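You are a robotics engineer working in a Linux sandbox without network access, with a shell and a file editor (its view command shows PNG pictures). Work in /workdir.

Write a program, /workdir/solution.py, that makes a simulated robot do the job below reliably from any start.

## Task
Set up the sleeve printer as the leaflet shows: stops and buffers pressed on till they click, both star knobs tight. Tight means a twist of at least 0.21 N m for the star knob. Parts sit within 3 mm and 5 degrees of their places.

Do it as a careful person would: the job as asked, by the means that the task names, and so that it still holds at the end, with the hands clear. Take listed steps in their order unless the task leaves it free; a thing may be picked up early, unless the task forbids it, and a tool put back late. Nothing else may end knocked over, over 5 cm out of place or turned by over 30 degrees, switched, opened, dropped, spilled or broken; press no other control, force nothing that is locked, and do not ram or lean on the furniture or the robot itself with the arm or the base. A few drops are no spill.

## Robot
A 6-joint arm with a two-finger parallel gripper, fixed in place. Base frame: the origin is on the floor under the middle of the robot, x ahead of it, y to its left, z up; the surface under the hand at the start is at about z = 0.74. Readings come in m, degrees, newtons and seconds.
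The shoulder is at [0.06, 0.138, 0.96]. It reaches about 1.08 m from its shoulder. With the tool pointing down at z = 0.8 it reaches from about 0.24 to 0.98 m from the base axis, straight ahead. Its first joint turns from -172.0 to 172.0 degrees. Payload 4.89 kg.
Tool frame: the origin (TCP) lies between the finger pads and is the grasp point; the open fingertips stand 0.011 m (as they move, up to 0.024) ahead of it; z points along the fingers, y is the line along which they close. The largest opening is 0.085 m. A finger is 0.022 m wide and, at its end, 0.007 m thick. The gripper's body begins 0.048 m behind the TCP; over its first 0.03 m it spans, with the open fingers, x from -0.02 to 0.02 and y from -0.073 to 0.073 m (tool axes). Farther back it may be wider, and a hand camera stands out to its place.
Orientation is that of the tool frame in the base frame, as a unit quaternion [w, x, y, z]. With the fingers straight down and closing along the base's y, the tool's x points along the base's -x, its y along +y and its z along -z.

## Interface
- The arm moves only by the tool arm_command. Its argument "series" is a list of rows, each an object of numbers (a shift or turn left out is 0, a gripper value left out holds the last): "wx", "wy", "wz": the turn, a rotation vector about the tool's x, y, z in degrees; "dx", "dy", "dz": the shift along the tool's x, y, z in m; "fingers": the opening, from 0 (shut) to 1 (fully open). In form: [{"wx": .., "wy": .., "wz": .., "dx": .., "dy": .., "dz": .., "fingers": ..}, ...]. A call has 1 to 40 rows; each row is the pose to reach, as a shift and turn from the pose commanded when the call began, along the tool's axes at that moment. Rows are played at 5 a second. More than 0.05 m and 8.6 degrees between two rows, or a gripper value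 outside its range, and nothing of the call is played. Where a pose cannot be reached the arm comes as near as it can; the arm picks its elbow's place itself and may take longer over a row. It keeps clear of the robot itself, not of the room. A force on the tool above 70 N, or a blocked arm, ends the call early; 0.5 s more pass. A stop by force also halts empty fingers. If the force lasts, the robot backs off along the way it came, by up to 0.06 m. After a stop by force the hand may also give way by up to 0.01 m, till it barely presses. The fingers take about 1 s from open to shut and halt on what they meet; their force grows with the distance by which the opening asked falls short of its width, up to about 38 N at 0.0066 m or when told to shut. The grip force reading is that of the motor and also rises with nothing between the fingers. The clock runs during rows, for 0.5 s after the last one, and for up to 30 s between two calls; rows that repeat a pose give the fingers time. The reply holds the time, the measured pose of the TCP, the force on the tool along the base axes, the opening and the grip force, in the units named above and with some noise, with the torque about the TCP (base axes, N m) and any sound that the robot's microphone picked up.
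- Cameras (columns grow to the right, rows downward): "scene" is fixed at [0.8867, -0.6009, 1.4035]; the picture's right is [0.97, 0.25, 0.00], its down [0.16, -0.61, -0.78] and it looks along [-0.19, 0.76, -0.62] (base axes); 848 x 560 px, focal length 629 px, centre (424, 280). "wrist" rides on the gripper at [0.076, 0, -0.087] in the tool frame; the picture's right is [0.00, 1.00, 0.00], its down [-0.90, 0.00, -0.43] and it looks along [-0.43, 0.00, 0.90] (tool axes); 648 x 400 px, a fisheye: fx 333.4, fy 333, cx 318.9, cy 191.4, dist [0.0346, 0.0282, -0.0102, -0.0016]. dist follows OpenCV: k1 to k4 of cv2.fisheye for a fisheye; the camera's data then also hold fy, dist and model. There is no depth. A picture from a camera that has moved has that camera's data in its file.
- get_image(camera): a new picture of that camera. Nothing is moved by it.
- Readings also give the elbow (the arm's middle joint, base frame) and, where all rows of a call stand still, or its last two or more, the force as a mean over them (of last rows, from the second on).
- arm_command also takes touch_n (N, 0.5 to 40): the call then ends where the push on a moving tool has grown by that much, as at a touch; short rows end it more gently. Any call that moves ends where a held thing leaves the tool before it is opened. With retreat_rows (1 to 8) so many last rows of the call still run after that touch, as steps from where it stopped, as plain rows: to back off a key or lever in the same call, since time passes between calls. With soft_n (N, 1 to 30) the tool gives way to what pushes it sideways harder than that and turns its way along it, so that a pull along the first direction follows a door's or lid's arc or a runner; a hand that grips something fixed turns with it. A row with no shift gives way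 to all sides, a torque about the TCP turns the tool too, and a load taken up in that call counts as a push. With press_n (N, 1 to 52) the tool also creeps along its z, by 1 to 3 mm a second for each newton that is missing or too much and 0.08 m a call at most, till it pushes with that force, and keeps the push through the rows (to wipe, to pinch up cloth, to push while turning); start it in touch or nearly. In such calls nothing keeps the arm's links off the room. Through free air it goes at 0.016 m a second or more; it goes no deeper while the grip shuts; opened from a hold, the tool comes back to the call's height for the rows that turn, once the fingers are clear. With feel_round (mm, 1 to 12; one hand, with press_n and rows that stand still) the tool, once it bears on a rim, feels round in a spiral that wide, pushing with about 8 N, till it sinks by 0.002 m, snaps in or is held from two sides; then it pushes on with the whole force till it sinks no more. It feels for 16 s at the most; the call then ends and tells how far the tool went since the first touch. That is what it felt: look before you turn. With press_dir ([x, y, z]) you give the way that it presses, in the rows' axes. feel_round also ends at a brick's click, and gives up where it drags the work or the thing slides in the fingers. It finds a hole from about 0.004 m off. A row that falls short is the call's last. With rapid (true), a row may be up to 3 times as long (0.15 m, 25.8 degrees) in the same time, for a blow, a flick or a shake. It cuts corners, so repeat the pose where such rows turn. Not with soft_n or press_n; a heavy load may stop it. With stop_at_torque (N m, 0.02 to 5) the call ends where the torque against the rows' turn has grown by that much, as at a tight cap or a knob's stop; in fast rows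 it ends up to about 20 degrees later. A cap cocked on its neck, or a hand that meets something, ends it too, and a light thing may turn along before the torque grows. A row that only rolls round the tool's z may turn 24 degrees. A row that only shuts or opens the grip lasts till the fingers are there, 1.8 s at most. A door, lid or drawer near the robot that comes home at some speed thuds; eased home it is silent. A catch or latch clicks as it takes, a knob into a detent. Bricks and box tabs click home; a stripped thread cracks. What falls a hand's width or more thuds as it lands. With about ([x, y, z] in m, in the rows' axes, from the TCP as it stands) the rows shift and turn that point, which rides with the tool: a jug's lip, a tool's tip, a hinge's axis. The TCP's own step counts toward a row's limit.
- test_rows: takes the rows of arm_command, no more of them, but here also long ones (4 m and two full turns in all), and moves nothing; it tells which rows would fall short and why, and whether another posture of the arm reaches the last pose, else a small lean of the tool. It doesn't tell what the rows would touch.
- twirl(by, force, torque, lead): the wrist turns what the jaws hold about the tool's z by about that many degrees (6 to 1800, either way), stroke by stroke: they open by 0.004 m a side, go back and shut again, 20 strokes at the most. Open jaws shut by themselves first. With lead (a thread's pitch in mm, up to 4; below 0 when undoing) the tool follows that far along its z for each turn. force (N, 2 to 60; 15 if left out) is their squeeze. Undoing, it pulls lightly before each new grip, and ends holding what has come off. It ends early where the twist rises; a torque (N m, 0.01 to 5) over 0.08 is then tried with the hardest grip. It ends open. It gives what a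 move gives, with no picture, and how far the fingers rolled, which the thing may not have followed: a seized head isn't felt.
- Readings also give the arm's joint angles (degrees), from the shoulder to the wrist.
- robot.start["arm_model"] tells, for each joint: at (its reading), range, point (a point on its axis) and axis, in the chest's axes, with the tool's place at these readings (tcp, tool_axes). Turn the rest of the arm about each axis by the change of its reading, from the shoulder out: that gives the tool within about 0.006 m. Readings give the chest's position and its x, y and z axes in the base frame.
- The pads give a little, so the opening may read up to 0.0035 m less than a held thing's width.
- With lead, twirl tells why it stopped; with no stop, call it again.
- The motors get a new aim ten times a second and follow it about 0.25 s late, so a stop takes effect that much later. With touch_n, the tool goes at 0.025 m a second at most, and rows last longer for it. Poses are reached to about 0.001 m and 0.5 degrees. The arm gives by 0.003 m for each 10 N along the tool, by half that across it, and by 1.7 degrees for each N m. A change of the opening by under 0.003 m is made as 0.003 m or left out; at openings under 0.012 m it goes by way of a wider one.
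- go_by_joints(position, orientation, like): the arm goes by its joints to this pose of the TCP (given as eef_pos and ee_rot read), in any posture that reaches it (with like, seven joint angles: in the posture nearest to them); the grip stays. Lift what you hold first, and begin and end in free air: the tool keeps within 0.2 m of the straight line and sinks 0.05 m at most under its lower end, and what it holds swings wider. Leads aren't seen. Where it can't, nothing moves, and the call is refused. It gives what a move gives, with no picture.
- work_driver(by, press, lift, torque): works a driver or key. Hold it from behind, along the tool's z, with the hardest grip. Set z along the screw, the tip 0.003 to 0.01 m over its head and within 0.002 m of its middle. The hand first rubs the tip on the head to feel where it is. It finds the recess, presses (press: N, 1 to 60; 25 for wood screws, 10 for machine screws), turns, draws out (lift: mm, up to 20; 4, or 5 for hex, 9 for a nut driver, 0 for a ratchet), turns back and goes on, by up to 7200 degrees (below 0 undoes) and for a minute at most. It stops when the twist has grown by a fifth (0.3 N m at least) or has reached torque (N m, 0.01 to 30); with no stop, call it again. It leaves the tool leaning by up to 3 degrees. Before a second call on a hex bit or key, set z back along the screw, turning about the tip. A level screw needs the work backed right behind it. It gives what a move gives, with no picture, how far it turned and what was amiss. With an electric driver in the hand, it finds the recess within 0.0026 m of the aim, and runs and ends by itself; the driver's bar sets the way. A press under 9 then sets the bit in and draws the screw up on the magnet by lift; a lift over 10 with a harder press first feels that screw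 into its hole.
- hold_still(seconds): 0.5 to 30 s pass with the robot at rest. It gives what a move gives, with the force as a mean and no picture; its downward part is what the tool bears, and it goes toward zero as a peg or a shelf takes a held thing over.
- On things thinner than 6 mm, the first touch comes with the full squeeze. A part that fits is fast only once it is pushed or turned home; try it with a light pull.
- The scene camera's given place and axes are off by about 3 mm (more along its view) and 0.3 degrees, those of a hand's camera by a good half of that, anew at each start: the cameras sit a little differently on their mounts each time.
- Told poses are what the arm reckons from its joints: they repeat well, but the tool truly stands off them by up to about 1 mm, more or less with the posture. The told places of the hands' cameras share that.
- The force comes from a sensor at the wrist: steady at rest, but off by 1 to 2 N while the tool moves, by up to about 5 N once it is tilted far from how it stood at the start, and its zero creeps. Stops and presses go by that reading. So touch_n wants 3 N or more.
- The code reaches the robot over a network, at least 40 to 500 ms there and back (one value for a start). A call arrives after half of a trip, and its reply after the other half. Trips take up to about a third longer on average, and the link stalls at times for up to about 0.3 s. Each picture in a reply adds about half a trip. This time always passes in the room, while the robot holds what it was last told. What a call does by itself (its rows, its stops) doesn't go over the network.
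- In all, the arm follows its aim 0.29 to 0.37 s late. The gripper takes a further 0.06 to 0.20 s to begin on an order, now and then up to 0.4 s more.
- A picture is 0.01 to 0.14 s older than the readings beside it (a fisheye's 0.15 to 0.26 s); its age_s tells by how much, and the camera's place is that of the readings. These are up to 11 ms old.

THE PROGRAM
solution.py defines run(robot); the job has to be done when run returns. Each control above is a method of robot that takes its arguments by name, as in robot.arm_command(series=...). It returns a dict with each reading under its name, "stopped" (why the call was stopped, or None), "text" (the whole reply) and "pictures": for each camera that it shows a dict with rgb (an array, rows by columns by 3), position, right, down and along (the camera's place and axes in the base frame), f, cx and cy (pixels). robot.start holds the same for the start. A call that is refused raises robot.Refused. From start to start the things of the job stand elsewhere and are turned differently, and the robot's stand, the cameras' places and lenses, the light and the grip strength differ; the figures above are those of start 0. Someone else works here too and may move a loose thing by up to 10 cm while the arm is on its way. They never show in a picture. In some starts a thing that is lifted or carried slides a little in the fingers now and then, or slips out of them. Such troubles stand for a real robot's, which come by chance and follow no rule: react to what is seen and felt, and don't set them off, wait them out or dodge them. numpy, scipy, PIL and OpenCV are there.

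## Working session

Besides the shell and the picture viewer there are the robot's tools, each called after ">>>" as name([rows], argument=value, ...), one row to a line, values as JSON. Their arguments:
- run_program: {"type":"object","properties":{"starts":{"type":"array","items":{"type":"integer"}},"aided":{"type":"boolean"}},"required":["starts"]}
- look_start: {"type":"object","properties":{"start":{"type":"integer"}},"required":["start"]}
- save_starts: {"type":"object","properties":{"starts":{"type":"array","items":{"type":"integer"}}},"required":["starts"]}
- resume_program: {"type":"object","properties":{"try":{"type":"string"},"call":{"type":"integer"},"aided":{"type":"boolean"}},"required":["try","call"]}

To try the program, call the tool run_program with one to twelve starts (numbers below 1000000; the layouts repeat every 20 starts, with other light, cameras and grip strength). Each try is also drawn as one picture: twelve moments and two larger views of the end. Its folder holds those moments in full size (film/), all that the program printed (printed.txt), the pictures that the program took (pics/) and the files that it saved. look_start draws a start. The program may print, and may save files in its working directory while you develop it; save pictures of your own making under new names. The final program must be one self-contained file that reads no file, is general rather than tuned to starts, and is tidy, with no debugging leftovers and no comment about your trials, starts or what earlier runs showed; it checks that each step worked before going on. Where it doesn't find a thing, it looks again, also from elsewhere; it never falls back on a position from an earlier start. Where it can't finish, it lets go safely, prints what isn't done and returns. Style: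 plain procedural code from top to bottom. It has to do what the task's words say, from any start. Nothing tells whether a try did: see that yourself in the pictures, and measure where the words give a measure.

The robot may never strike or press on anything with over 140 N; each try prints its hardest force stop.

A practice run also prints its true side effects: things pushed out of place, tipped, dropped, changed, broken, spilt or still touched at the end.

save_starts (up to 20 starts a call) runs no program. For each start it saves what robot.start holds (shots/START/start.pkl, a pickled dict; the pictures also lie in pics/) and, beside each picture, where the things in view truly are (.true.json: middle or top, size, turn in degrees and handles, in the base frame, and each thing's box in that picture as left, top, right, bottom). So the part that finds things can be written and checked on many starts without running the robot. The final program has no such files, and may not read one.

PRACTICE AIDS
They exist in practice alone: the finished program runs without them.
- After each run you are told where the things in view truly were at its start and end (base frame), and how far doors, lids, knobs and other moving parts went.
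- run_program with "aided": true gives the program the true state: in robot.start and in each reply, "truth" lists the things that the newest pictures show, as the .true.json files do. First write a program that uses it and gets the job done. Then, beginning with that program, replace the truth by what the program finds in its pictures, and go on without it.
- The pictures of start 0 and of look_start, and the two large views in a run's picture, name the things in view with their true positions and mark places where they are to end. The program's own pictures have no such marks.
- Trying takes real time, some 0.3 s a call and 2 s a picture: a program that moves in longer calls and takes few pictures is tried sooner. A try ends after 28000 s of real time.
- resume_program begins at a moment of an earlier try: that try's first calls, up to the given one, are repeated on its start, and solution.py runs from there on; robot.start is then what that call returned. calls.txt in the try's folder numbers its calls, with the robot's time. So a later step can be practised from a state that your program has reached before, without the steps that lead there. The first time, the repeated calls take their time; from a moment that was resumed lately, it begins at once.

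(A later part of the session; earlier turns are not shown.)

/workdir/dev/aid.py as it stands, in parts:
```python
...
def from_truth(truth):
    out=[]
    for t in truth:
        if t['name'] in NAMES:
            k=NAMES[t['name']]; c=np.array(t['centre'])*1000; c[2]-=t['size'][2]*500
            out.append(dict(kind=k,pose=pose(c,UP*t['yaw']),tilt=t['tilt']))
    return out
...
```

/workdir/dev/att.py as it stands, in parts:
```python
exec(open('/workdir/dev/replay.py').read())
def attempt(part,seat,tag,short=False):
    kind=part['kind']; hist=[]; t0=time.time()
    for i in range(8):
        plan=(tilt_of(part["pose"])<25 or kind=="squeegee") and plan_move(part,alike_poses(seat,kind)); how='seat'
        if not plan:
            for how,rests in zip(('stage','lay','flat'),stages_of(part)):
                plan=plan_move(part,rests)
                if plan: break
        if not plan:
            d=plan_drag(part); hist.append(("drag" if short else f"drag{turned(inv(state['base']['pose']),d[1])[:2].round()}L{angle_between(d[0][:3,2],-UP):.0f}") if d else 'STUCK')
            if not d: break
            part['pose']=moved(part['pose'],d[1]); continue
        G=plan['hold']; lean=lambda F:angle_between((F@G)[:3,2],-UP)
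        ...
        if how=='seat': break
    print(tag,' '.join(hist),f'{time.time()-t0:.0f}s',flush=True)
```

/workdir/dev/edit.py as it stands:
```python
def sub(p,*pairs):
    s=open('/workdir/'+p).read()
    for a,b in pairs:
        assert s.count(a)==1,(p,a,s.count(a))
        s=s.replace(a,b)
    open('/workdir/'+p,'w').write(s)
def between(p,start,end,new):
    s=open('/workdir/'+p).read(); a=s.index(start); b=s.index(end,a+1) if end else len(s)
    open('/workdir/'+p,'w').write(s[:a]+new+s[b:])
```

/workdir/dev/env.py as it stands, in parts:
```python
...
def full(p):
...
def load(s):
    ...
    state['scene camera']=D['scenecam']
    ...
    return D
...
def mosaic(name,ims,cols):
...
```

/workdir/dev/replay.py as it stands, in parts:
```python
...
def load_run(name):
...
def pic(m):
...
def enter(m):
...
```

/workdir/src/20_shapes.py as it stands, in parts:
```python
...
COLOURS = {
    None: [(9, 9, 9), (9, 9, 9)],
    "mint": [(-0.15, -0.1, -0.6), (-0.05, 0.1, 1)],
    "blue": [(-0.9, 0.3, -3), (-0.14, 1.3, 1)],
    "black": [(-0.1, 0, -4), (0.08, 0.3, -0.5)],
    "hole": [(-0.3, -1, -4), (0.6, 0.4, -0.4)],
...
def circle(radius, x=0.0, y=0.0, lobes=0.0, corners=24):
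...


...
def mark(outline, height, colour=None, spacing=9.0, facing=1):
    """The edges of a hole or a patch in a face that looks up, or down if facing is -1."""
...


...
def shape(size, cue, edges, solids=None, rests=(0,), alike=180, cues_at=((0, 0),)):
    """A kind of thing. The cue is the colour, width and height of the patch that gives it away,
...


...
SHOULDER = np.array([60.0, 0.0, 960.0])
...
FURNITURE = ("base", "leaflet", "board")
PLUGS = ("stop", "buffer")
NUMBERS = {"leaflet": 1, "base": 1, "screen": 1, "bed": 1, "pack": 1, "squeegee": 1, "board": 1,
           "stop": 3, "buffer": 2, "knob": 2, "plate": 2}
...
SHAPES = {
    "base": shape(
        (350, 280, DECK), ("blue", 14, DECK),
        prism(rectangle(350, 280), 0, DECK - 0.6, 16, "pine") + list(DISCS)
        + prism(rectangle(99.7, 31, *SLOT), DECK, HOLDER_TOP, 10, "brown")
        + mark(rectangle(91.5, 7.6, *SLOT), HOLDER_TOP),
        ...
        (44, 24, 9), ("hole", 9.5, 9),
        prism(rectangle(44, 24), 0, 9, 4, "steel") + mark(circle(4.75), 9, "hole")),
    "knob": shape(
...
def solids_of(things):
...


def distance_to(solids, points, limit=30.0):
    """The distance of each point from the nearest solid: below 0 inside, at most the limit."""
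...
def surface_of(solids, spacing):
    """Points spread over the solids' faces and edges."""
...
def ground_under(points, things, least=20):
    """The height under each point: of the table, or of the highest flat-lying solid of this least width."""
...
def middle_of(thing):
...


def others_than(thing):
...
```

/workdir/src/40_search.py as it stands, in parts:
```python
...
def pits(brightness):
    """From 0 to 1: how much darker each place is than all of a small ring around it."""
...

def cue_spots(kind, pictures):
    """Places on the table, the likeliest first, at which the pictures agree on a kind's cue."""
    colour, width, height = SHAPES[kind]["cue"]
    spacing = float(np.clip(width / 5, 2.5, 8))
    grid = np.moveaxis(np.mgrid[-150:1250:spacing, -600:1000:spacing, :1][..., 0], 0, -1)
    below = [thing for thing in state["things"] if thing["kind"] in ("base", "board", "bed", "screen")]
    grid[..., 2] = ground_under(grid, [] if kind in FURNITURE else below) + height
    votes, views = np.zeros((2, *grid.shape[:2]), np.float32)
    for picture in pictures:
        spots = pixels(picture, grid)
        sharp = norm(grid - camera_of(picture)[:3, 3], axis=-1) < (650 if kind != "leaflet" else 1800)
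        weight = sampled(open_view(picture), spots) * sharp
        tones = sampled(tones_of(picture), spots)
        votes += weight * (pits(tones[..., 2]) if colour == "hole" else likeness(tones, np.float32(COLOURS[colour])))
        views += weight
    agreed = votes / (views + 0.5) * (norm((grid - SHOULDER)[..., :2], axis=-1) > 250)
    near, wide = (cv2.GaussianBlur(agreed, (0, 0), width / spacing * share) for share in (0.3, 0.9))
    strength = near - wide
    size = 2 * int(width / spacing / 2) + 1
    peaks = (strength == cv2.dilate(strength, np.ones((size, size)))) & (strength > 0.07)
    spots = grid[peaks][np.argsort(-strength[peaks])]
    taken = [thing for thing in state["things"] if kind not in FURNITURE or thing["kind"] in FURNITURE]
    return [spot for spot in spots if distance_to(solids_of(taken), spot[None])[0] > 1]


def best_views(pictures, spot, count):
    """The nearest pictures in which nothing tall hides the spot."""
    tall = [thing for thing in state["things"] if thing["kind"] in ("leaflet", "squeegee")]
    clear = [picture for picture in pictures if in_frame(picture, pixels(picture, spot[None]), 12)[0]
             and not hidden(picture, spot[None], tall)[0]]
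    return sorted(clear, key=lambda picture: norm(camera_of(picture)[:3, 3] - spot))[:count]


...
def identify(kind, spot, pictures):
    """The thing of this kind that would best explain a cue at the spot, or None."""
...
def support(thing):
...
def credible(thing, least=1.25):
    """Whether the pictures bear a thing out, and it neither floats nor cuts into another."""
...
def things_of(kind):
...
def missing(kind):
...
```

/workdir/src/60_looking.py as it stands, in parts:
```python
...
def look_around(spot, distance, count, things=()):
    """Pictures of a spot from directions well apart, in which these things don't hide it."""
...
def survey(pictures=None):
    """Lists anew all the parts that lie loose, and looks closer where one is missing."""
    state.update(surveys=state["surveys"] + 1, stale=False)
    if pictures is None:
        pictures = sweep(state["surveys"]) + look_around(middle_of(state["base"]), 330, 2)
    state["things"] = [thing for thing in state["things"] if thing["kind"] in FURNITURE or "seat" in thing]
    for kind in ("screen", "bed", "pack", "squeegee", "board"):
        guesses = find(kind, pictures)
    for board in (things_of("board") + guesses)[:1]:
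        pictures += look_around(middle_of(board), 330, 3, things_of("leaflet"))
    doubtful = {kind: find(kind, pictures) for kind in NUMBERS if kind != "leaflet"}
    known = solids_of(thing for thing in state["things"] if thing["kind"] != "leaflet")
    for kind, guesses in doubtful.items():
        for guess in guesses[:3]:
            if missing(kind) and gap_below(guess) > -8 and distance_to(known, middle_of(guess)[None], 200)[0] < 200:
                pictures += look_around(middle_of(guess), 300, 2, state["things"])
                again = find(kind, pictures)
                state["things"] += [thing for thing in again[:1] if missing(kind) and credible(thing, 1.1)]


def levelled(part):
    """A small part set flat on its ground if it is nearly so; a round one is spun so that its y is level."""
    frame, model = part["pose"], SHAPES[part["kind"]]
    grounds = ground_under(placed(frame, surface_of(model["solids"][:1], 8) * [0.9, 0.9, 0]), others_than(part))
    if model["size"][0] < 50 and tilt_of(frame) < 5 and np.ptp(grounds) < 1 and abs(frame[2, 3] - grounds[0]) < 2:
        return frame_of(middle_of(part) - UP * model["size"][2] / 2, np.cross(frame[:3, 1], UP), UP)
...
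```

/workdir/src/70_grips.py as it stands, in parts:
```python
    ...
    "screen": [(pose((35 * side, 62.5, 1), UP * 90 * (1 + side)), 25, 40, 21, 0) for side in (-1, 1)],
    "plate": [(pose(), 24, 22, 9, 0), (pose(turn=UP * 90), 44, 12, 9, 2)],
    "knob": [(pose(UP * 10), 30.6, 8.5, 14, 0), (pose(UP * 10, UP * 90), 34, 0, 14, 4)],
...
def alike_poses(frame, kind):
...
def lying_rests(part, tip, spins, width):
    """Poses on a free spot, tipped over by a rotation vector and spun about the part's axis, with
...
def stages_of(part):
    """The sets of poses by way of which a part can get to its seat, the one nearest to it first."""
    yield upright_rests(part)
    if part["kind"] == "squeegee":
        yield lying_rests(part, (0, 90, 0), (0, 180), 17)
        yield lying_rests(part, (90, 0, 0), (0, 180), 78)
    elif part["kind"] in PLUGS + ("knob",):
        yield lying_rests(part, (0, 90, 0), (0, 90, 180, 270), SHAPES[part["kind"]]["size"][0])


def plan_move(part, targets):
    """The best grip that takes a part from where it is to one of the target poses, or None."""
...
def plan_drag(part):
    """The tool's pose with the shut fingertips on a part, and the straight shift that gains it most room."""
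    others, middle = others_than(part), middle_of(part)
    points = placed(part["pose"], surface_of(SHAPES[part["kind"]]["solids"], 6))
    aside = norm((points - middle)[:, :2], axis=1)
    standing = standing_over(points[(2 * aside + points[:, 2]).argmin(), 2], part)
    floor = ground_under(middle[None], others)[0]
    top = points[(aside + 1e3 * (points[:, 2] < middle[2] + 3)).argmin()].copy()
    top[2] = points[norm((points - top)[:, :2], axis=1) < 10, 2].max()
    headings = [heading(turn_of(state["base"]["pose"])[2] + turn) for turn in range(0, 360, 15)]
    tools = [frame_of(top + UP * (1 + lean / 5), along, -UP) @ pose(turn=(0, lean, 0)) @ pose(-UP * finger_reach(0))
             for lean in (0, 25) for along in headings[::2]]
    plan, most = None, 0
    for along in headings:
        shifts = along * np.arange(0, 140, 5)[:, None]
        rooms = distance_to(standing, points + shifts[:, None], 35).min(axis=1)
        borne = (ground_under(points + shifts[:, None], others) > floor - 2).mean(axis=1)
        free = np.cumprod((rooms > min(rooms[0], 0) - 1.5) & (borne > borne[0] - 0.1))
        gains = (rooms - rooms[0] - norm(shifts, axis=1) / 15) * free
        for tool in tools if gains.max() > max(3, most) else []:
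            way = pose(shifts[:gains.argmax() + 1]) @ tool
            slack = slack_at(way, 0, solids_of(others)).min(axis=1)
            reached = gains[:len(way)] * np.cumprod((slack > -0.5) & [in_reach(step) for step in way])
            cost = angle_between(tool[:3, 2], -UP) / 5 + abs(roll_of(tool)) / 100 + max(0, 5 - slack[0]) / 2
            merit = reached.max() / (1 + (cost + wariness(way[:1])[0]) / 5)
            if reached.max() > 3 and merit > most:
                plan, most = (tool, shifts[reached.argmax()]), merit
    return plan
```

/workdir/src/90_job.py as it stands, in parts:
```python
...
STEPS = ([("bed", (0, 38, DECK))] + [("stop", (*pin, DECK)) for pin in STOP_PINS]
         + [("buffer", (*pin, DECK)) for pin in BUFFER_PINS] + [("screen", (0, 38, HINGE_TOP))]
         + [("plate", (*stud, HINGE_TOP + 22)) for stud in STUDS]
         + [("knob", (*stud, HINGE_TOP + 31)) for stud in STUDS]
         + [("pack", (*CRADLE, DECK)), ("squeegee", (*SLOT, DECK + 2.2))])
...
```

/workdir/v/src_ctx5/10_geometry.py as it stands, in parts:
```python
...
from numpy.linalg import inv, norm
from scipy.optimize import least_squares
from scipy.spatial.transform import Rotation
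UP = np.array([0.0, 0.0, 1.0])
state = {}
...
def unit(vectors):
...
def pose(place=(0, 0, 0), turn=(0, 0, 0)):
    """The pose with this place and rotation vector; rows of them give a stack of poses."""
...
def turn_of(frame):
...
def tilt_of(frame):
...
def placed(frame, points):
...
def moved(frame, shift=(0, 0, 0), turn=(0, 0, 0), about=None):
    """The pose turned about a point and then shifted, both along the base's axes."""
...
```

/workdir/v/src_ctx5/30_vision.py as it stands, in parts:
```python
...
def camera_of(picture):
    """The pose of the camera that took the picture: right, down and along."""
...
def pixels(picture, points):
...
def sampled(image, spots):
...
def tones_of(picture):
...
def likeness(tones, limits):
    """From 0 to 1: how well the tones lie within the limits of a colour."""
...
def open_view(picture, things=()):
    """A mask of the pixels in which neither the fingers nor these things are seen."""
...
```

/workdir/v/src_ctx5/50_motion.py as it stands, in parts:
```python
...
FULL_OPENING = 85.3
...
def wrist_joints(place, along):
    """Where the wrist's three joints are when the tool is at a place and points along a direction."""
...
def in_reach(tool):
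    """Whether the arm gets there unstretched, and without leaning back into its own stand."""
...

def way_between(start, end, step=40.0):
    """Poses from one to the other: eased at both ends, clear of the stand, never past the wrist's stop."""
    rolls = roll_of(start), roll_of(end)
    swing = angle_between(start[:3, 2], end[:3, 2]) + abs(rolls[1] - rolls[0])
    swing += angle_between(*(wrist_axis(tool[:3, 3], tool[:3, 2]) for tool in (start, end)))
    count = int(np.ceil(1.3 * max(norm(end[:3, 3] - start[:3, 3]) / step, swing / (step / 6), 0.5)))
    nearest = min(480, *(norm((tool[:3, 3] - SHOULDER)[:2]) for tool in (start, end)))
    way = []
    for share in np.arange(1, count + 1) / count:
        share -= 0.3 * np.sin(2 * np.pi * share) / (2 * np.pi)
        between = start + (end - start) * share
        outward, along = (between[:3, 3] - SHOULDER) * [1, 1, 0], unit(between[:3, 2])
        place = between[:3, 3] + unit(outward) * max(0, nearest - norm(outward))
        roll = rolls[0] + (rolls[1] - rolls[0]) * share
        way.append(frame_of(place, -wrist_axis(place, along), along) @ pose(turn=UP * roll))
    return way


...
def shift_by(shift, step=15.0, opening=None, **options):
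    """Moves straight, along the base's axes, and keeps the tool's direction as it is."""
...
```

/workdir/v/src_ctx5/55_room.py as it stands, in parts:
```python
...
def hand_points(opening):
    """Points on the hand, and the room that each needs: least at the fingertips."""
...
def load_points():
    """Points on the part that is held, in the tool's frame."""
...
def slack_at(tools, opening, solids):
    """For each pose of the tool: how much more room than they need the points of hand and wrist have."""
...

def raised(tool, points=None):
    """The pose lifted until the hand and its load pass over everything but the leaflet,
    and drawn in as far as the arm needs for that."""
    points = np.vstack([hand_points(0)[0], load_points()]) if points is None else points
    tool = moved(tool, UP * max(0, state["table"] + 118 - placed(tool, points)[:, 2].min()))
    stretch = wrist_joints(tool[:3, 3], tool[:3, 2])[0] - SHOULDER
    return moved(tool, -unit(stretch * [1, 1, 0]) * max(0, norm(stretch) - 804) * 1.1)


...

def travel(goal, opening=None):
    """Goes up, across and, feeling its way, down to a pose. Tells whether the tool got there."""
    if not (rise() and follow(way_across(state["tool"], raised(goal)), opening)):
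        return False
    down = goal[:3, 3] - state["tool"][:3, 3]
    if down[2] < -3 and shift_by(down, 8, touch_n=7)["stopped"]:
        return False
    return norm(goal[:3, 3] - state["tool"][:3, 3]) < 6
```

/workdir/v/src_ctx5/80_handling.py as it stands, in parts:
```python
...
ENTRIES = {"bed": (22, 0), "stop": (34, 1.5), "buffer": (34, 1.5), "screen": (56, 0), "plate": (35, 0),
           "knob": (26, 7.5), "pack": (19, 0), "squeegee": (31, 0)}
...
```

View /workdir/v/a.png

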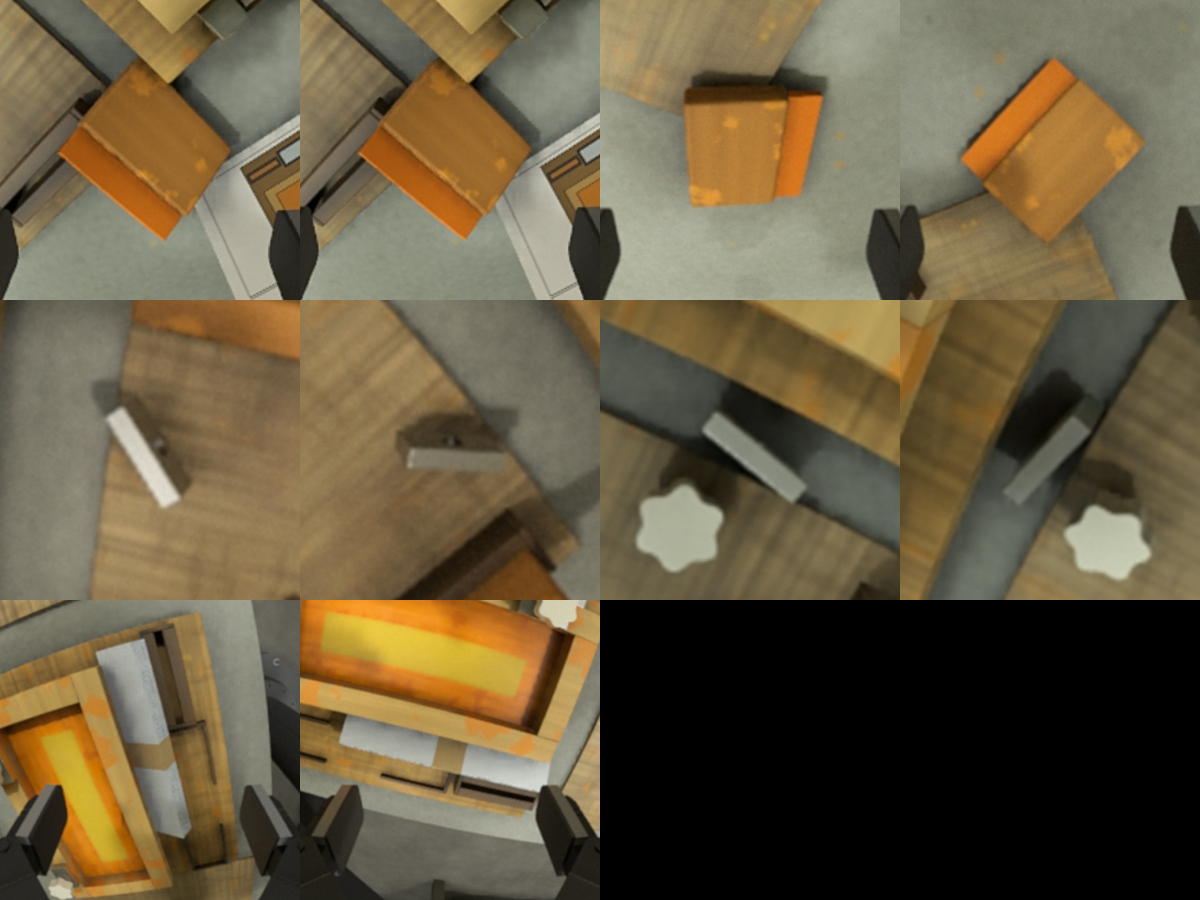

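```bash
cd /workdir; python3 - <<'E'
exec(open('/workdir/dev/edit.py').read())
between('src/55_room.py','def raised(','def travel(','''def skyline(points):
    """For each point, the height of the tallest thing but the leaflet within 40 mm of its plumb line."""
    peaks = surface_of(solids_of(thing for thing in state["things"] if thing["kind"] != "leaflet"), 12)
    cells, wanted = (tuple((some[..., :2] / 5 + 350).astype(int).T) for some in (peaks, points))
    heights = np.full((700, 700), state["table"] + 40, np.float32)
    np.maximum.at(heights, cells, peaks[:, 2])
    return cv2.dilate(heights, cv2.getStructuringElement(cv2.MORPH_ELLIPSE, (17, 17)))[wanted].T


def body_points():
    """Points on the hand and its load, in the tool's frame."""
    return np.vstack([hand_points(round(state["opening"]) if state["load"] else 0)[0], load_points()])


def raised(tools):
    """The poses of a way, lifted until the hand and its load pass over everything but the leaflet,
    and drawn in as far as the arm needs for that. Where all things are known, a load is carried
    no higher than it has to be, so that it could not fall far."""
    points = placed(np.array(tools), body_points())
    low = state["load"] and len(state["things"]) + 1 == sum(NUMBERS.values())
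    lifts = ((skyline(points) + 15 if low else state["table"] + 118) - points[..., 2]).max(axis=1)
    way = []
    for tool, lift in zip(tools, maximum_filter1d(lifts, 3 if low else 1)):
        tool = moved(tool, UP * max(0, lift))
        stretch = wrist_joints(tool[:3, 3], tool[:3, 2])[0] - SHOULDER
        way.append(moved(tool, -unit(stretch * [1, 1, 0]) * max(0, norm(stretch) - 804) * 1.1))
    return np.array(way)


def way_across(start, end):
    """The way between two raised poses, with a detour if the leaflet stands in it."""
    leaflets, step = things_of("leaflet"), 30 if state["load"] else 40
    away = sum((unit(leaflet["pose"][:3, 2] * [1, 1, 0]) for leaflet in leaflets), np.zeros(3))
    ways = []
    for pull, rise in ((0, 0), (60, 0), (120, 0), (60, 80), (180, 0), (120, 100), (0, 190)):
        stations = [start, end]
        if pull or rise:
            stations[1:1] = [moved(tool, away * pull + UP * rise) for tool in stations]
        way = raised([tool for leg in zip(stations, stations[1:]) for tool in way_between(*leg, step)])
        room = slack_at(way, FULL_OPENING, solids_of(leaflets)).min(axis=1)
        room = np.minimum(room, distance_to(solids_of(leaflets), placed(way, body_points())).min(axis=1))
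        ways.append((room.min() - 100 * (not all(in_reach(tool) for tool in way[:-1])), list(way)))
        if ways[-1][0] >= min(10, room[-1] - 1):
            return ways[-1][1]
    return max(ways, key=lambda way: way[0])[1]


def rise():
    lift = (raised([state["tool"]])[0] - state["tool"])[:3, 3]
    return lift[2] < 3 or not shift_by(lift, 20)["stopped"]


''')
sub('src/55_room.py',('raised(goal)','raised([goal])[0]'))
sub('src/10_geometry.py',('from scipy.optimize','from scipy.ndimage import maximum_filter1d\nfrom scipy.optimize'))
sub('src/50_motion.py',('def way_between(start, end, step=40.0):','def way_between(start, end, step):'))
sub('src/70_grips.py',
('''        gains = (rooms - rooms[0] - norm(shifts, axis=1) / 15) * free
''','''        far = np.maximum(norm((middle + shifts - SHOULDER)[:, :2], axis=1), 850)
        gains = (rooms - rooms[0] + (far[0] - far) / 2 - norm(shifts, axis=1) / 15) * free
'''),
('''the straight shift that gains it most room."""''','''the straight shift that gains it most room
    and brings it within easy reach."""'''))
sub('src/20_shapes.py',('''mark(circle(4.75), 9, "hole")),''','''mark(circle(4.75), 9, "hole"), rests=(0, 90)),'''))
E
grep -n "raised(\|way_between(" src/*.py; cat dev/t18.py dev/t19.py
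```

```text
src/50_motion.py:60:def way_between(start, end, step):
src/55_room.py:41:def raised(tools):
src/55_room.py:65:        way = raised([tool for leg in zip(stations, stations[1:]) for tool in way_between(*leg, step)])
src/55_room.py:75:    lift = (raised([state["tool"]])[0] - state["tool"])[:3, 3]
src/55_room.py:81:    if not (rise() and follow(way_across(state["tool"], raised([goal])[0]), opening)):
exec(open('/workdir/dev/att.py').read())
L=pickle.load(open('/workdir/dev/layouts.pkl','rb'))
for s in map(int,sys.argv[1:]):
    enter(L[s])
    for t in state['things']:
        if t['kind'] not in FURNITURE: t['pose']=levelled(t)
    for kind,place in STEPS:
        seat=state['base']['pose']@pose(place)
        part=min((t for t in things_of(kind) if 'seat' not in t),key=lambda p:norm(middle_of(p)-seat[:3,3]))
        attempt(part,seat,f"{s} {kind} t{tilt_of(part['pose']):.0f}"); part.update(pose=seat,seat=1)
exec(open('/workdir/dev/att.py').read())
L=pickle.load(open('/workdir/dev/layouts.pkl','rb')); g=np.random.default_rng(int(sys.argv[1])); n=0
while n<int(sys.argv[2]):
    s=int(g.integers(20)); enter(L[s]); kind=['stop','buffer','plate','knob'][g.integers(4)]; B=state['base']['pose']
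    for k,place in STEPS:
        if k==kind: break
        p=next(t for t in things_of(k) if 'seat' not in t); p.update(pose=B@pose(place),seat=1)
    part=things_of(kind)[0]; seat=B@pose(place); size=SHAPES[kind]['size']
    c=placed(things_of('board')[0]['pose'],g.uniform(-1,1,3)*[145,175,0]); c[2]=ground_under(c[None],things_of('board'))[0]
    lying=kind!='plate' and g.random()<.3
    part['pose']=pose(c+UP*size[0]/2,UP*g.uniform(0,360))@pose(turn=(90,0,0))@pose(-UP*size[2]/2) if lying else pose(c,UP*g.uniform(0,360))
    pts=placed(part['pose'],surface_of(SHAPES[kind]['solids'],4))
    if distance_to(solids_of(others_than(part)),pts+UP*1.5).min()<.5: continue
    gap=distance_to([x for x in solids_of(others_than(part)) if x[0][2,3]+np.abs(x[0][2,:3])@x[1]>752],pts).min()
    if gap<3 or gap>29: continue
    n+=1; hist=[]; start=placed(inv(things_of('board')[0]['pose']),c).round()
    attempt(part,seat,f"{s} {kind} {'lying' if lying else 'up'} {start} gap {gap:.0f}",True)
```

```bash
cd /workdir; cat > dev/t27.py <<'E'
exec(open('/workdir/dev/att.py').read())
L=pickle.load(open('/workdir/dev/layouts.pkl','rb'))
for s in map(int,sys.argv[1:]):
    enter(L[s]); out=[]; t0=time.time()
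    for t in state['things']:
        if t['kind'] not in FURNITURE: t['pose']=levelled(t)
    for kind,place in STEPS:
        seat=state['base']['pose']@pose(place)
        part=min((t for t in things_of(kind) if 'seat' not in t),key=lambda p:norm(middle_of(p)-seat[:3,3]))
        if tilt_of(part['pose'])>25: part['pose']=pose(np.r_[part['pose'][:2,3],state['table']+6])
        plan=plan_move(part,alike_poses(seat,kind))
        if plan:
            things=state['things']; part['in hand']=inv(plan['hold']); state.update(load=part,things=others_than(part),opening=plan['width'])
            a=raised([moved(plan['source']@plan['hold'],UP*30)])[0]; b=raised([moved(plan['target']@plan['hold'],UP*ENTRIES[kind][0])])[0]
            way=[a]+way_across(a,b); dense=[]
            for p,q in zip(way,way[1:]):
                c=inv(p)@q; dense+=[p@pose(c[:3,3]*f,turn_of(c)*f) for f in (0,.25,.5,.75)]
            body=np.vstack([hand_points(round(plan['width']))[0],placed(part['in hand'],surface_of(SHAPES[kind]['solids'],6))])
            room=distance_to(solids_of(state['things']),placed(np.array(dense),body)).min()
            h=placed(np.array(way),load_points())[...,2].min(axis=1)-state['table']
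            out.append(f"{kind[:2]} {room:.0f}/{h.mean():.0f}/{h[-1]:.0f}"); state.update(load=None,things=things)
        part.update(pose=seat,seat=1)
    print(s,len(state['things']),' '.join(out),f'{time.time()-t0:.0f}s',flush=True)
E
(python3 dev/t27.py 0 2 4 5 6 8 > v/o1.txt &  python3 dev/t27.py 1 3 12 15 17 19 > v/o2.txt; wait); cat v/o1.txt v/o2.txt
```

```text
0 16 be 17/97/109 st 15/73/66 st 16/84/61 st 15/60/61 bu 15/63/62 bu 20/59/62 sc 16/92/109 pl 15/106/108 pl 18/85/110 kn 17/96/110 kn 16/100/110 pa 16/73/85 sq 16/78/85 17s
2 16 be 16/99/109 st 15/63/62 st 16/83/62 st 15/60/61 bu 15/62/62 bu 21/60/62 sc 16/84/108 pl 17/96/110 pl 16/84/111 kn 16/98/109 kn 19/94/111 pa 16/79/85 sq 16/77/84 16s
4 16 be 17/99/109 st 15/61/65 st 15/61/61 st 16/87/62 bu 15/62/61 bu 15/62/62 sc 16/90/109 pl 17/87/111 kn 16/105/108 kn 18/87/111 pa 16/78/84 sq 16/78/85 18s
5 16 be 17/83/109 st 16/59/61 st 15/59/61 st 16/81/61 bu 19/59/61 bu 15/66/62 sc 16/87/108 pl 18/91/112 pl 16/91/110 kn 16/101/109 kn 16/101/109 pa 16/85/84 sq 15/63/65 18s
6 16 be 17/100/109 st 24/99/66 st 15/62/61 st 15/60/61 bu 15/63/62 bu 20/59/63 sc 16/96/109 pl 17/99/110 pl 17/87/111 kn 17/89/110 kn 15/105/108 pa 16/84/85 sq 16/78/85 17s
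8 16 be 16/100/109 st 15/68/67 st 15/62/61 st 15/58/61 bu 15/63/62 bu 20/59/62 sc 16/88/109 pl 16/97/109 pl 17/85/111 kn 15/106/108 kn 16/103/109 pa 16/73/85 sq 16/77/84 18s
1 16 be 17/98/109 st 15/62/61 st 15/61/61 st 16/85/61 bu 15/62/62 bu 21/60/62 sc 17/94/109 pl 17/95/110 pl 16/86/109 kn 18/100/111 kn 17/92/110 pa 16/79/84 sq 16/78/85 17s
3 16 be 17/99/109 st 15/64/62 st 15/59/62 st 15/61/61 bu 15/59/62 bu 15/84/63 sc 16/92/109 pl 16/95/110 pl 16/84/110 kn 16/104/109 kn 15/105/108 pa 16/74/85 sq 16/78/84 17s
12 16 be 19/83/108 st 19/104/63 st 15/63/61 st 15/82/62 bu 15/89/61 bu 15/76/62 sc 16/82/109 pl 17/88/110 pl 19/87/112 kn 18/103/111 kn 16/84/112 pa 16/101/84 sq 16/94/84 18s
15 16 be 19/97/111 st 15/58/61 st 16/58/61 st 16/60/61 bu 19/58/62 bu 15/61/65 sc 16/92/108 pl 15/105/108 pl 16/83/109 kn 16/83/109 kn 17/95/109 pa 25/70/84 sq 15/62/65 22s
17 16 be 17/102/109 st 15/64/66 st 15/59/61 st 15/59/61 bu 15/64/62 bu 19/61/65 sc 16/90/108 pl 16/95/110 pl 17/83/109 kn 17/99/110 kn 17/97/109 pa 16/79/85 sq 16/75/84 18s
19 16 be 17/101/109 st 15/63/62 st 15/60/61 st 16/60/61 bu 15/63/62 bu 19/58/62 sc 17/96/109 pl 16/99/109 pl 18/88/111 kn 17/87/110 kn 15/105/108 pa 16/79/85 sq 16/77/84 14s
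```

```bash
cd /workdir; sed -i 's/skyline(points) + 15/skyline(points) + 20/' src/55_room.py; cat > dev/t24.py <<'E'
exec(open('/workdir/dev/att.py').read())
for r,n in [('020_start73',1070),('020_start83',1150),('019_start65',1295)]:
    M=load_run(r); m=[m for m in M if m['n']>n][0]; enter(m); kind='squeegee'
    first=[m for m in M if any(t['kind']==kind for t in m['things'])][0]; state['homes']={kind:[t for t in first['things'] if t['kind']==kind][0]['pose']}
    t=things_of(kind)[0]
    attempt(t,state['base']['pose']@pose(dict(STEPS)[kind]),r+f' {tilt_of(t["pose"]):.0f}')
for r,a,b in [('020_start75',755,799),('020_start81',580,626)]:
    M=load_run(r); Q=[m for m in M if a<=m['n']<=b and m['camera']=='wrist' and m['label'].startswith('survey')]; enter(Q[-1]); pics=[pic(m) for m in Q]
    T=max([t for m in Q for t in from_truth(m['truth']) if t['kind']=='plate'],key=lambda t:t['tilt']); c=middle_of(T)
    state['things']=[t for t in state['things'] if t['kind']!='plate' or norm(middle_of(t)-c)>20]
    for cue in [("hole",9.5,9),("steel",20,22)]:
        SHAPES['plate']['cue']=cue; sp=np.array(cue_spots('plate',pics)); d=norm((sp-c)[:,:2],axis=1)
        SHAPES['plate']['cue']=("hole",9.5,9); t=identify('plate',sp[d.argmin()],pics)
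        print(r,len(pics),cue,'rank',d.argmin(),round(d.min()),len(sp),(middle_of(t)-c).round(1),f"tilt {tilt_of(t['pose']):.0f} sup {support(t):.2f} col {t['colour']:.2f}")
E
python3 dev/t24.py
```

```text
020_start73 127 STUCK 1s
020_start83 82 drag[ -65. -113.]L25 STUCK 2s
019_start65 71 STUCK 3s
020_start75 15 ('hole', 9.5, 9) rank 8 192 11 [ 153.4 -120.1   -4.1] tilt 21 sup 0.54 col 0.15
020_start75 15 ('steel', 20, 22) rank 11 10 234 [0.1 0.2 0.1] tilt 90 sup 1.17 col 0.51
020_start81 16 ('hole', 9.5, 9) rank 7 33 10 [23.8 16.5  2.3] tilt 90 sup 0.67 col 0.59
020_start81 16 ('steel', 20, 22) rank 71 7 238 [ 0.7 -0.1 -1.2] tilt 91 sup 1.58 col 0.64
```

```bash
cd /workdir; cat > dev/t28.py <<'E'
exec(open('/workdir/dev/att.py').read())
def odd_spots(pictures):
    grid = np.moveaxis(np.mgrid[-150:1250:2.5, -600:1000:2.5, :1][..., 0], 0, -1)
    grounds=[t for t in state['things'] if t['kind'] in('base','board')]
    grid[..., 2] = ground_under(grid, grounds)
    covers=[t for t in state['things'] if t['kind']!='board']
    S=np.zeros((3,*grid.shape[:2]),np.float32)
    for p in pictures:
        spots=pixels(p,grid); w=(sampled(open_view(p,covers),spots)>.99)*(norm(grid-camera_of(p)[:3,3],axis=-1)<650)
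        g=sampled(tones_of(p),spots)[...,2]; g=cv2.GaussianBlur(g,(0,0),1)-cv2.GaussianBlur(g,(0,0),8)
        S+=[w,w*g,w*g*g]
    v=np.sqrt(np.maximum(S[2]-S[1]**2/np.maximum(S[0],1),0)/(S[0]+1))
    strength=cv2.GaussianBlur(v,(0,0),3)-cv2.GaussianBlur(v,(0,0),10)
    peaks=(strength==cv2.dilate(strength,np.ones((13,13))))&(strength>0.01)
    return grid[peaks][np.argsort(-strength[peaks])],v
ims=[]
for r,a,b in [('020_start75',755,799),('020_start81',580,626)]:
    M=load_run(r); Q=[m for m in M if a<=m['n']<=b and m['camera']=='wrist' and m['label'].startswith('survey')]; enter(Q[-1]); pics=[pic(m) for m in Q]
    T=max([t for m in Q for t in from_truth(m['truth']) if t['kind']=='plate'],key=lambda t:t['tilt']); c=middle_of(T)
    state['things']=[t for t in state['things'] if t['kind']!='plate' or norm(middle_of(t)-c)>20]
    sp,v=odd_spots(pics); d=norm((sp-c)[:,:2],axis=1); print(r,'rank',d.argmin(),d.min(),len(sp))
    im=cv2.cvtColor(np.clip(v*900,0,255).astype(np.uint8),cv2.COLOR_GRAY2BGR); cv2.circle(im,(int((c[1]+600)/2.5),int((c[0]+150)/2.5)),16,(0,0,255),1); ims.append(im)
mosaic('v/a.png',ims,2)
E
python3 dev/t28.py
```

```text
020_start75 rank 12 10.965856099730654 189
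020_start81 rank 0 4.272001872658765 165
```

View /workdir/v/a.png

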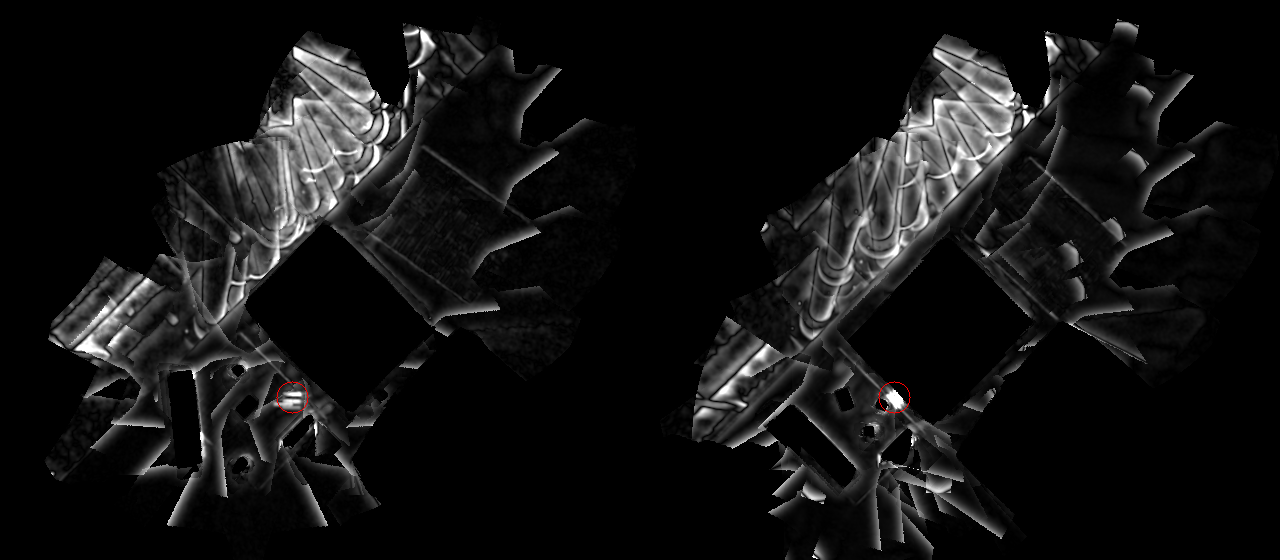

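```bash
cd /workdir; python3 - <<'E'
exec(open('/workdir/dev/edit.py').read())
between('src/40_search.py','def cue_spots(','def best_views(','''def blurred(image, width):
    return cv2.GaussianBlur(image, (0, 0), width)


def ground_grid(spacing, kinds):
    """Points all over the table, on top of the things of these kinds."""
    grid = np.moveaxis(np.mgrid[-150:1250:spacing, -600:1000:spacing, :1][..., 0], 0, -1)
    grid[..., 2] = ground_under(grid, [thing for thing in state["things"] if thing["kind"] in kinds])
    return grid


def peaks_in(grid, strength, apart, least):
    """The points of the grid at which the strength has a peak, the highest first."""
    size = 2 * int(apart / 2) + 1
    peaks = (strength == cv2.dilate(strength, np.ones((size, size)))) & (strength > least)
    return grid[peaks][np.argsort(-strength[peaks])]


def cue_spots(kind, pictures):
    """Places on the table, the likeliest first, at which the pictures agree on a kind's cue."""
    colour, width, height = SHAPES[kind]["cue"]
    spacing = float(np.clip(width / 5, 2.5, 8))
    grid = ground_grid(spacing, () if kind in FURNITURE else ("base", "board", "bed", "screen"))
    grid += UP * height
    votes, views = np.zeros((2, *grid.shape[:2]), np.float32)
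    for picture in pictures:
        spots = pixels(picture, grid)
        sharp = norm(grid - camera_of(picture)[:3, 3], axis=-1) < (650 if kind != "leaflet" else 1800)
        weight = sampled(open_view(picture), spots) * sharp
        tones = sampled(tones_of(picture), spots)
        votes += weight * (pits(tones[..., 2]) if colour == "hole" else likeness(tones, np.float32(COLOURS[colour])))
        views += weight
    agreed = votes / (views + 0.5) * (norm((grid - SHOULDER)[..., :2], axis=-1) > 250)
    cells = width / spacing
    spots = peaks_in(grid, blurred(agreed, 0.3 * cells) - blurred(agreed, 0.9 * cells), cells, 0.07)
    taken = [thing for thing in state["things"] if kind not in FURNITURE or thing["kind"] in FURNITURE]
    return [spot for spot in spots if distance_to(solids_of(taken), spot[None])[0] > 1]


def odd_spots(pictures):
    """Places at which something unlisted stands, for there the pictures disagree on the ground."""
    grid = ground_grid(2.5, ("board",))
    covers = [thing for thing in state["things"] if thing["kind"] != "board"]
    views, sums, squares = np.zeros((3, *grid.shape[:2]), np.float32)
    for picture in pictures:
        spots = pixels(picture, grid)
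        weight = np.float32(sampled(open_view(picture, covers), spots) > 0.99)
        weight *= norm(grid - camera_of(picture)[:3, 3], axis=-1) < 650
        tone = sampled(tones_of(picture), spots)[..., 2]
        detail = weight * (blurred(tone, 1) - blurred(tone * weight, 8) / (blurred(weight, 8) + 1e-6))
        views, sums, squares = views + weight, sums + detail, squares + detail ** 2
    scatter = np.sqrt(np.maximum(squares - sums ** 2 / np.maximum(views, 1), 0) / (views + 1))
    return peaks_in(grid, blurred(scatter, 3) - 2 * blurred(scatter, 14), 13, 0.02)


''')
sub('src/60_looking.py',
('''                state["things"] += [thing for thing in again[:1] if missing(kind) and credible(thing, 1.1)]
''','''                state["things"] += [thing for thing in again[:1] if missing(kind) and credible(thing, 1.1)]
    lost = [kind for kind in NUMBERS if kind not in FURNITURE and missing(kind)]
    for spot in odd_spots(pictures)[:2] if lost else []:
        close = look_around(spot + UP * 12, 260, 3, state["things"]) if any(map(missing, lost)) else []
        for kind in filter(missing, lost):
            thing = identify(kind, spot + UP * SHAPES[kind]["cue"][2], close + pictures)
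            state["things"] += [thing] if thing and credible(thing) else []
'''))
E
cat > dev/t28.py <<'E'
exec(open('/workdir/dev/att.py').read())
for r,a,b in [('020_start75',755,799),('020_start81',580,626)]:
    M=load_run(r); Q=[m for m in M if a<=m['n']<=b and m['camera']=='wrist' and m['label'].startswith('survey')]; enter(Q[-1]); pics=[pic(m) for m in Q]
    T=max([t for m in Q for t in from_truth(m['truth']) if t['kind']=='plate'],key=lambda t:t['tilt']); c=middle_of(T)
    state['things']=[t for t in state['things'] if t['kind']!='plate' or norm(middle_of(t)-c)>20]
    sp=odd_spots(pics); d=norm((sp-c)[:,:2],axis=1); print(r,'rank',d.argmin(),d.min(),len(sp))
    for i in range(4):
        t=identify('plate',sp[d.argmin()]+UP*9,pics); print((middle_of(t)-c).round(1),f"tilt {tilt_of(t['pose']):.0f} sup {support(t):.2f} col {t['colour']:.2f}")
        if norm(middle_of(t)-c)<3: good=t
    state['things'].append(good); attempt(good,state['base']['pose']@pose(STEPS[7][1]),r)
E
python3 dev/t28.py
```

```text
020_start75 rank 4 10.965856099730654 25
[-1.6  0.2  1.6] tilt 91 sup 0.95 col 0.37
[-4.   0.1 -1.3] tilt 88 sup 0.64 col 0.57
[-1.5  0.7 -0.3] tilt 21 sup 0.65 col 0.43
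[-3.9 -0.3 -1.2] tilt 92 sup 0.72 col 0.33
020_start75 seat(w24 [0. 0. 3.] 21/0) 2s
020_start81 rank 0 1.8027756377319946 39
[ 0.9 -0.1 -1.3] tilt 91 sup 1.54 col 0.64
[ 1.  -0.1 -1.3] tilt 91 sup 1.53 col 0.64
[ 0.8 -0.2 -1.2] tilt 91 sup 1.56 col 0.64
[ 0.9 -0.1 -1.3] tilt 91 sup 1.52 col 0.64
020_start81 drag[-5.  1.]L0 STUCK 2s
```

```bash
cd /workdir; python3 - <<'E'
exec(open('/workdir/dev/edit.py').read())
sub('src/60_looking.py',('odd_spots(pictures)[:2]','odd_spots(pictures)[:4]'))
sub('src/70_grips.py',
('''(pose(turn=UP * 90), 44, 12, 9, 2)],''','''(pose(turn=UP * 90), 44, 12, 9, 2),
              (pose((0, -2, 4.5), (90, 0, 0)), 9, 22, 14, 12)],'''),
('''    elif part["kind"] in PLUGS + ("knob",):''','''    elif part["kind"] == "plate":
        yield lying_rests(part, (90, 0, 0), (0, 180), 44)
    elif part["kind"] in PLUGS + ("knob",):'''))
E
python3 dev/t28.py | tail -1; python3 dev/t18.py 4 13 | grep -v " seat([^ ]* \[[^]]*\] [0-9/]*) [0-9]*s$" 
```

```text
020_start81 lay(w44 [ 0.  4. -1.] 1/0) lay(w44 [ 0.  7. -1.] 0/0) lay(w44 [ 0.  7. -1.] 0/0) lay(w44 [ 0.  7. -1.] 0/0) lay(w44 [ 0.  7. -1.] 0/0) lay(w44 [ 0.  7. -1.] 0/0) lay(w44 [ 0.  7. -1.] 0/0) lay(w44 [ 0.  7. -1.] 0/0) 16s
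```

```bash
cd /workdir; python3 - <<'E'
exec(open('/workdir/dev/edit.py').read())
sub('src/70_grips.py',
('''(pose(turn=UP * 90), 44, 12, 9, 2),
              (pose((0, -2, 4.5), (90, 0, 0)), 9, 22, 14, 12)],''','''(pose(turn=UP * 90), 44, 12, 9, 2)],'''),
('''        yield lying_rests(part, (90, 0, 0), (0, 180), 44)
''','''        yield lying_rests(part, (45, 0, 0), (0, 180), 44)  # from there it falls flat
'''))
E
python3 dev/t28.py | tail -1 | cut -c1-200; cat > dev/t29.py <<'E'
exec(open('/workdir/dev/att.py').read())
L=pickle.load(open('/workdir/dev/layouts.pkl','rb')); g=np.random.default_rng(1)
for s in range(6):
    enter(L[s]); p=things_of('plate')[0]; p['pose']=pose(middle_of(p)+UP*7.5,UP*g.uniform(0,360))@pose(turn=(90,0,0))@pose(-UP*4.5)
    for how,r in enumerate(stages_of(p)):
        pl=plan_move(p,r)
        if pl: break
    print(s,how,pl and (pl['width'],tilt_of(pl['target']),placed(pl['target'],surface_of(SHAPES['plate']['solids'],4))[:,2].min()-state['table']))
E
python3 dev/t29.py
```

```text
020_start81 lay(w44 [-0. -4.  4.] 1/45) stage(w44 [0. 0. 3.] 37/8) seat(w24 [0. 0. 2.] 0/0) 7s
0 1 (44, np.float64(45.00000000000001), np.float64(5.505099805394025))
1 1 (44, np.float64(45.00000000000001), np.float64(27.43291443480848))
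2 1 None
3 1 (44, np.float64(45.000000000000014), np.float64(27.365563330066948))
4 1 (44, np.float64(45.00000000000001), np.float64(27.433439501473458))
5 1 (44, np.float64(45.000000000000014), np.float64(27.41815473022075))
```

```bash
cd /workdir; awk 'length>110 {print FILENAME":"FNR": "$0}' src/*.py | sed 's/^src\///'
```

```text
30_vision.py:20:     return np.stack([x * scale * lens["f"] + lens["cx"], y * scale * lens.get("fy", lens["f"]) + lens["cy"]], -1)
30_vision.py:34:     red, green, blue = np.moveaxis(np.log(picture["smooth"] / picture.get("grey", state["grey"]) + 0.04), -1, 0)
40_search.py:43:         votes += weight * (pits(tones[..., 2]) if colour == "hole" else likeness(tones, np.float32(COLOURS[colour])))
40_search.py:110:         frames[:, :3, :3] = pose(turn=noise[:, 3:] * [tip, tip, 1] * 115 / length)[:, :3, :3] @ frames[:, :3, :3]
40_search.py:124:     frames = pose(spot, yaw * 180) @ pose(turn=pitch * 4000 / length) @ pose(turn=roll * (45 if is_large(kind) else 180))
40_search.py:127:         frames = pose(noise[:, :3]) @ frames @ pose(turn=noise[:, 3:] * 60 / [max(width, height), length, length])
40_search.py:173:         guesses.append(judged({"kind": kind, "pose": home_in(kind, frames, views, spread, rest != 90)}, views))
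50_motion.py:9:     state["tool"] = pose(np.array(reply["eef_pos"]) * 1000, Rotation.from_quat([x, y, z, w]).as_rotvec(degrees=True))
50_motion.py:97:         steps += [before @ pose(change[:3, 3] * i / count, turn_of(change) * i / count) for i in range(1, count + 1)]
50_motion.py:138:         detour, goal = (inv(state["tool"]) @ moved(state["tool"], shift + side * far, turn + swing * far, about)
55_room.py:15:     return placed(load["in hand"], surface_of(SHAPES[load["kind"]]["solids"], 25)) if load else np.zeros((0, 3))
60_looking.py:14:             if in_reach(tool) and slack_at(tool[None], FULL_OPENING, solids).min() > 5 and travel(tool, FULL_OPENING)]
60_looking.py:62:     return pictures_from([view_of(placed(base["pose"], (60 * (-1) ** (i % 3), 0, DECK)), inward + azimuth, 260, lean)
60_looking.py:73:     return pictures_from([view_of(np.r_[spot[:2], state["table"]], azimuth - 90, 440, -20) for azimuth, spot in spots])
60_looking.py:113:             if missing(kind) and gap_below(guess) > -8 and distance_to(known, middle_of(guess)[None], 200)[0] < 200:
60_looking.py:128:     grounds = ground_under(placed(frame, surface_of(model["solids"][:1], 8) * [0.9, 0.9, 0]), others_than(part))
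60_looking.py:129:     if model["size"][0] < 50 and tilt_of(frame) < 5 and np.ptp(grounds) < 1 and abs(frame[2, 3] - grounds[0]) < 2:
60_looking.py:144:     best.update(credible=credible(best, 0.9) and norm(middle_of(best) - middle_of(part)) < 25, pose=levelled(best))
60_looking.py:161:             hole, face = (np.log(sampled(picture["smooth"], pixels(picture, ring)[None]).sum(-1) + 20) for ring in rings)
60_looking.py:162:             signs[i] += facing ** 2 * (np.abs(hole - np.median(face)).mean() - 1.5 * np.abs(face - np.median(face)).mean() - 0.02)
60_looking.py:181:                 and sampled(view[2], pixels(view[0], middle)[None]) > 0.9 and not hidden(view[0], middle, others_than(other))[0]]
70_grips.py:29:         face = np.array(list(itertools.product(np.linspace(-half, half, 1 + int(half)), [0], np.arange(0.5, height))))
70_grips.py:94:         grid = np.mgrid[40 - length / 2:length / 2 - 40:10, 40 - width / 2:width / 2 - 40:10, height:height + 1]
70_grips.py:165:     tools = [frame_of(top + UP * (1 + lean / 5), along, -UP) @ pose(turn=(0, lean, 0)) @ pose(-UP * finger_reach(0))
80_handling.py:158:     if ground_under(middle_of(part)[None], things_of("base"))[0] == state["table"] and tilt_of(part["pose"]) < 15:
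80_handling.py:179:     costs = crowding(slack_at(tools, 0, solids_of(others_than(plug)))) + [abs(roll_of(tool)) / 50 for tool in tools]
```

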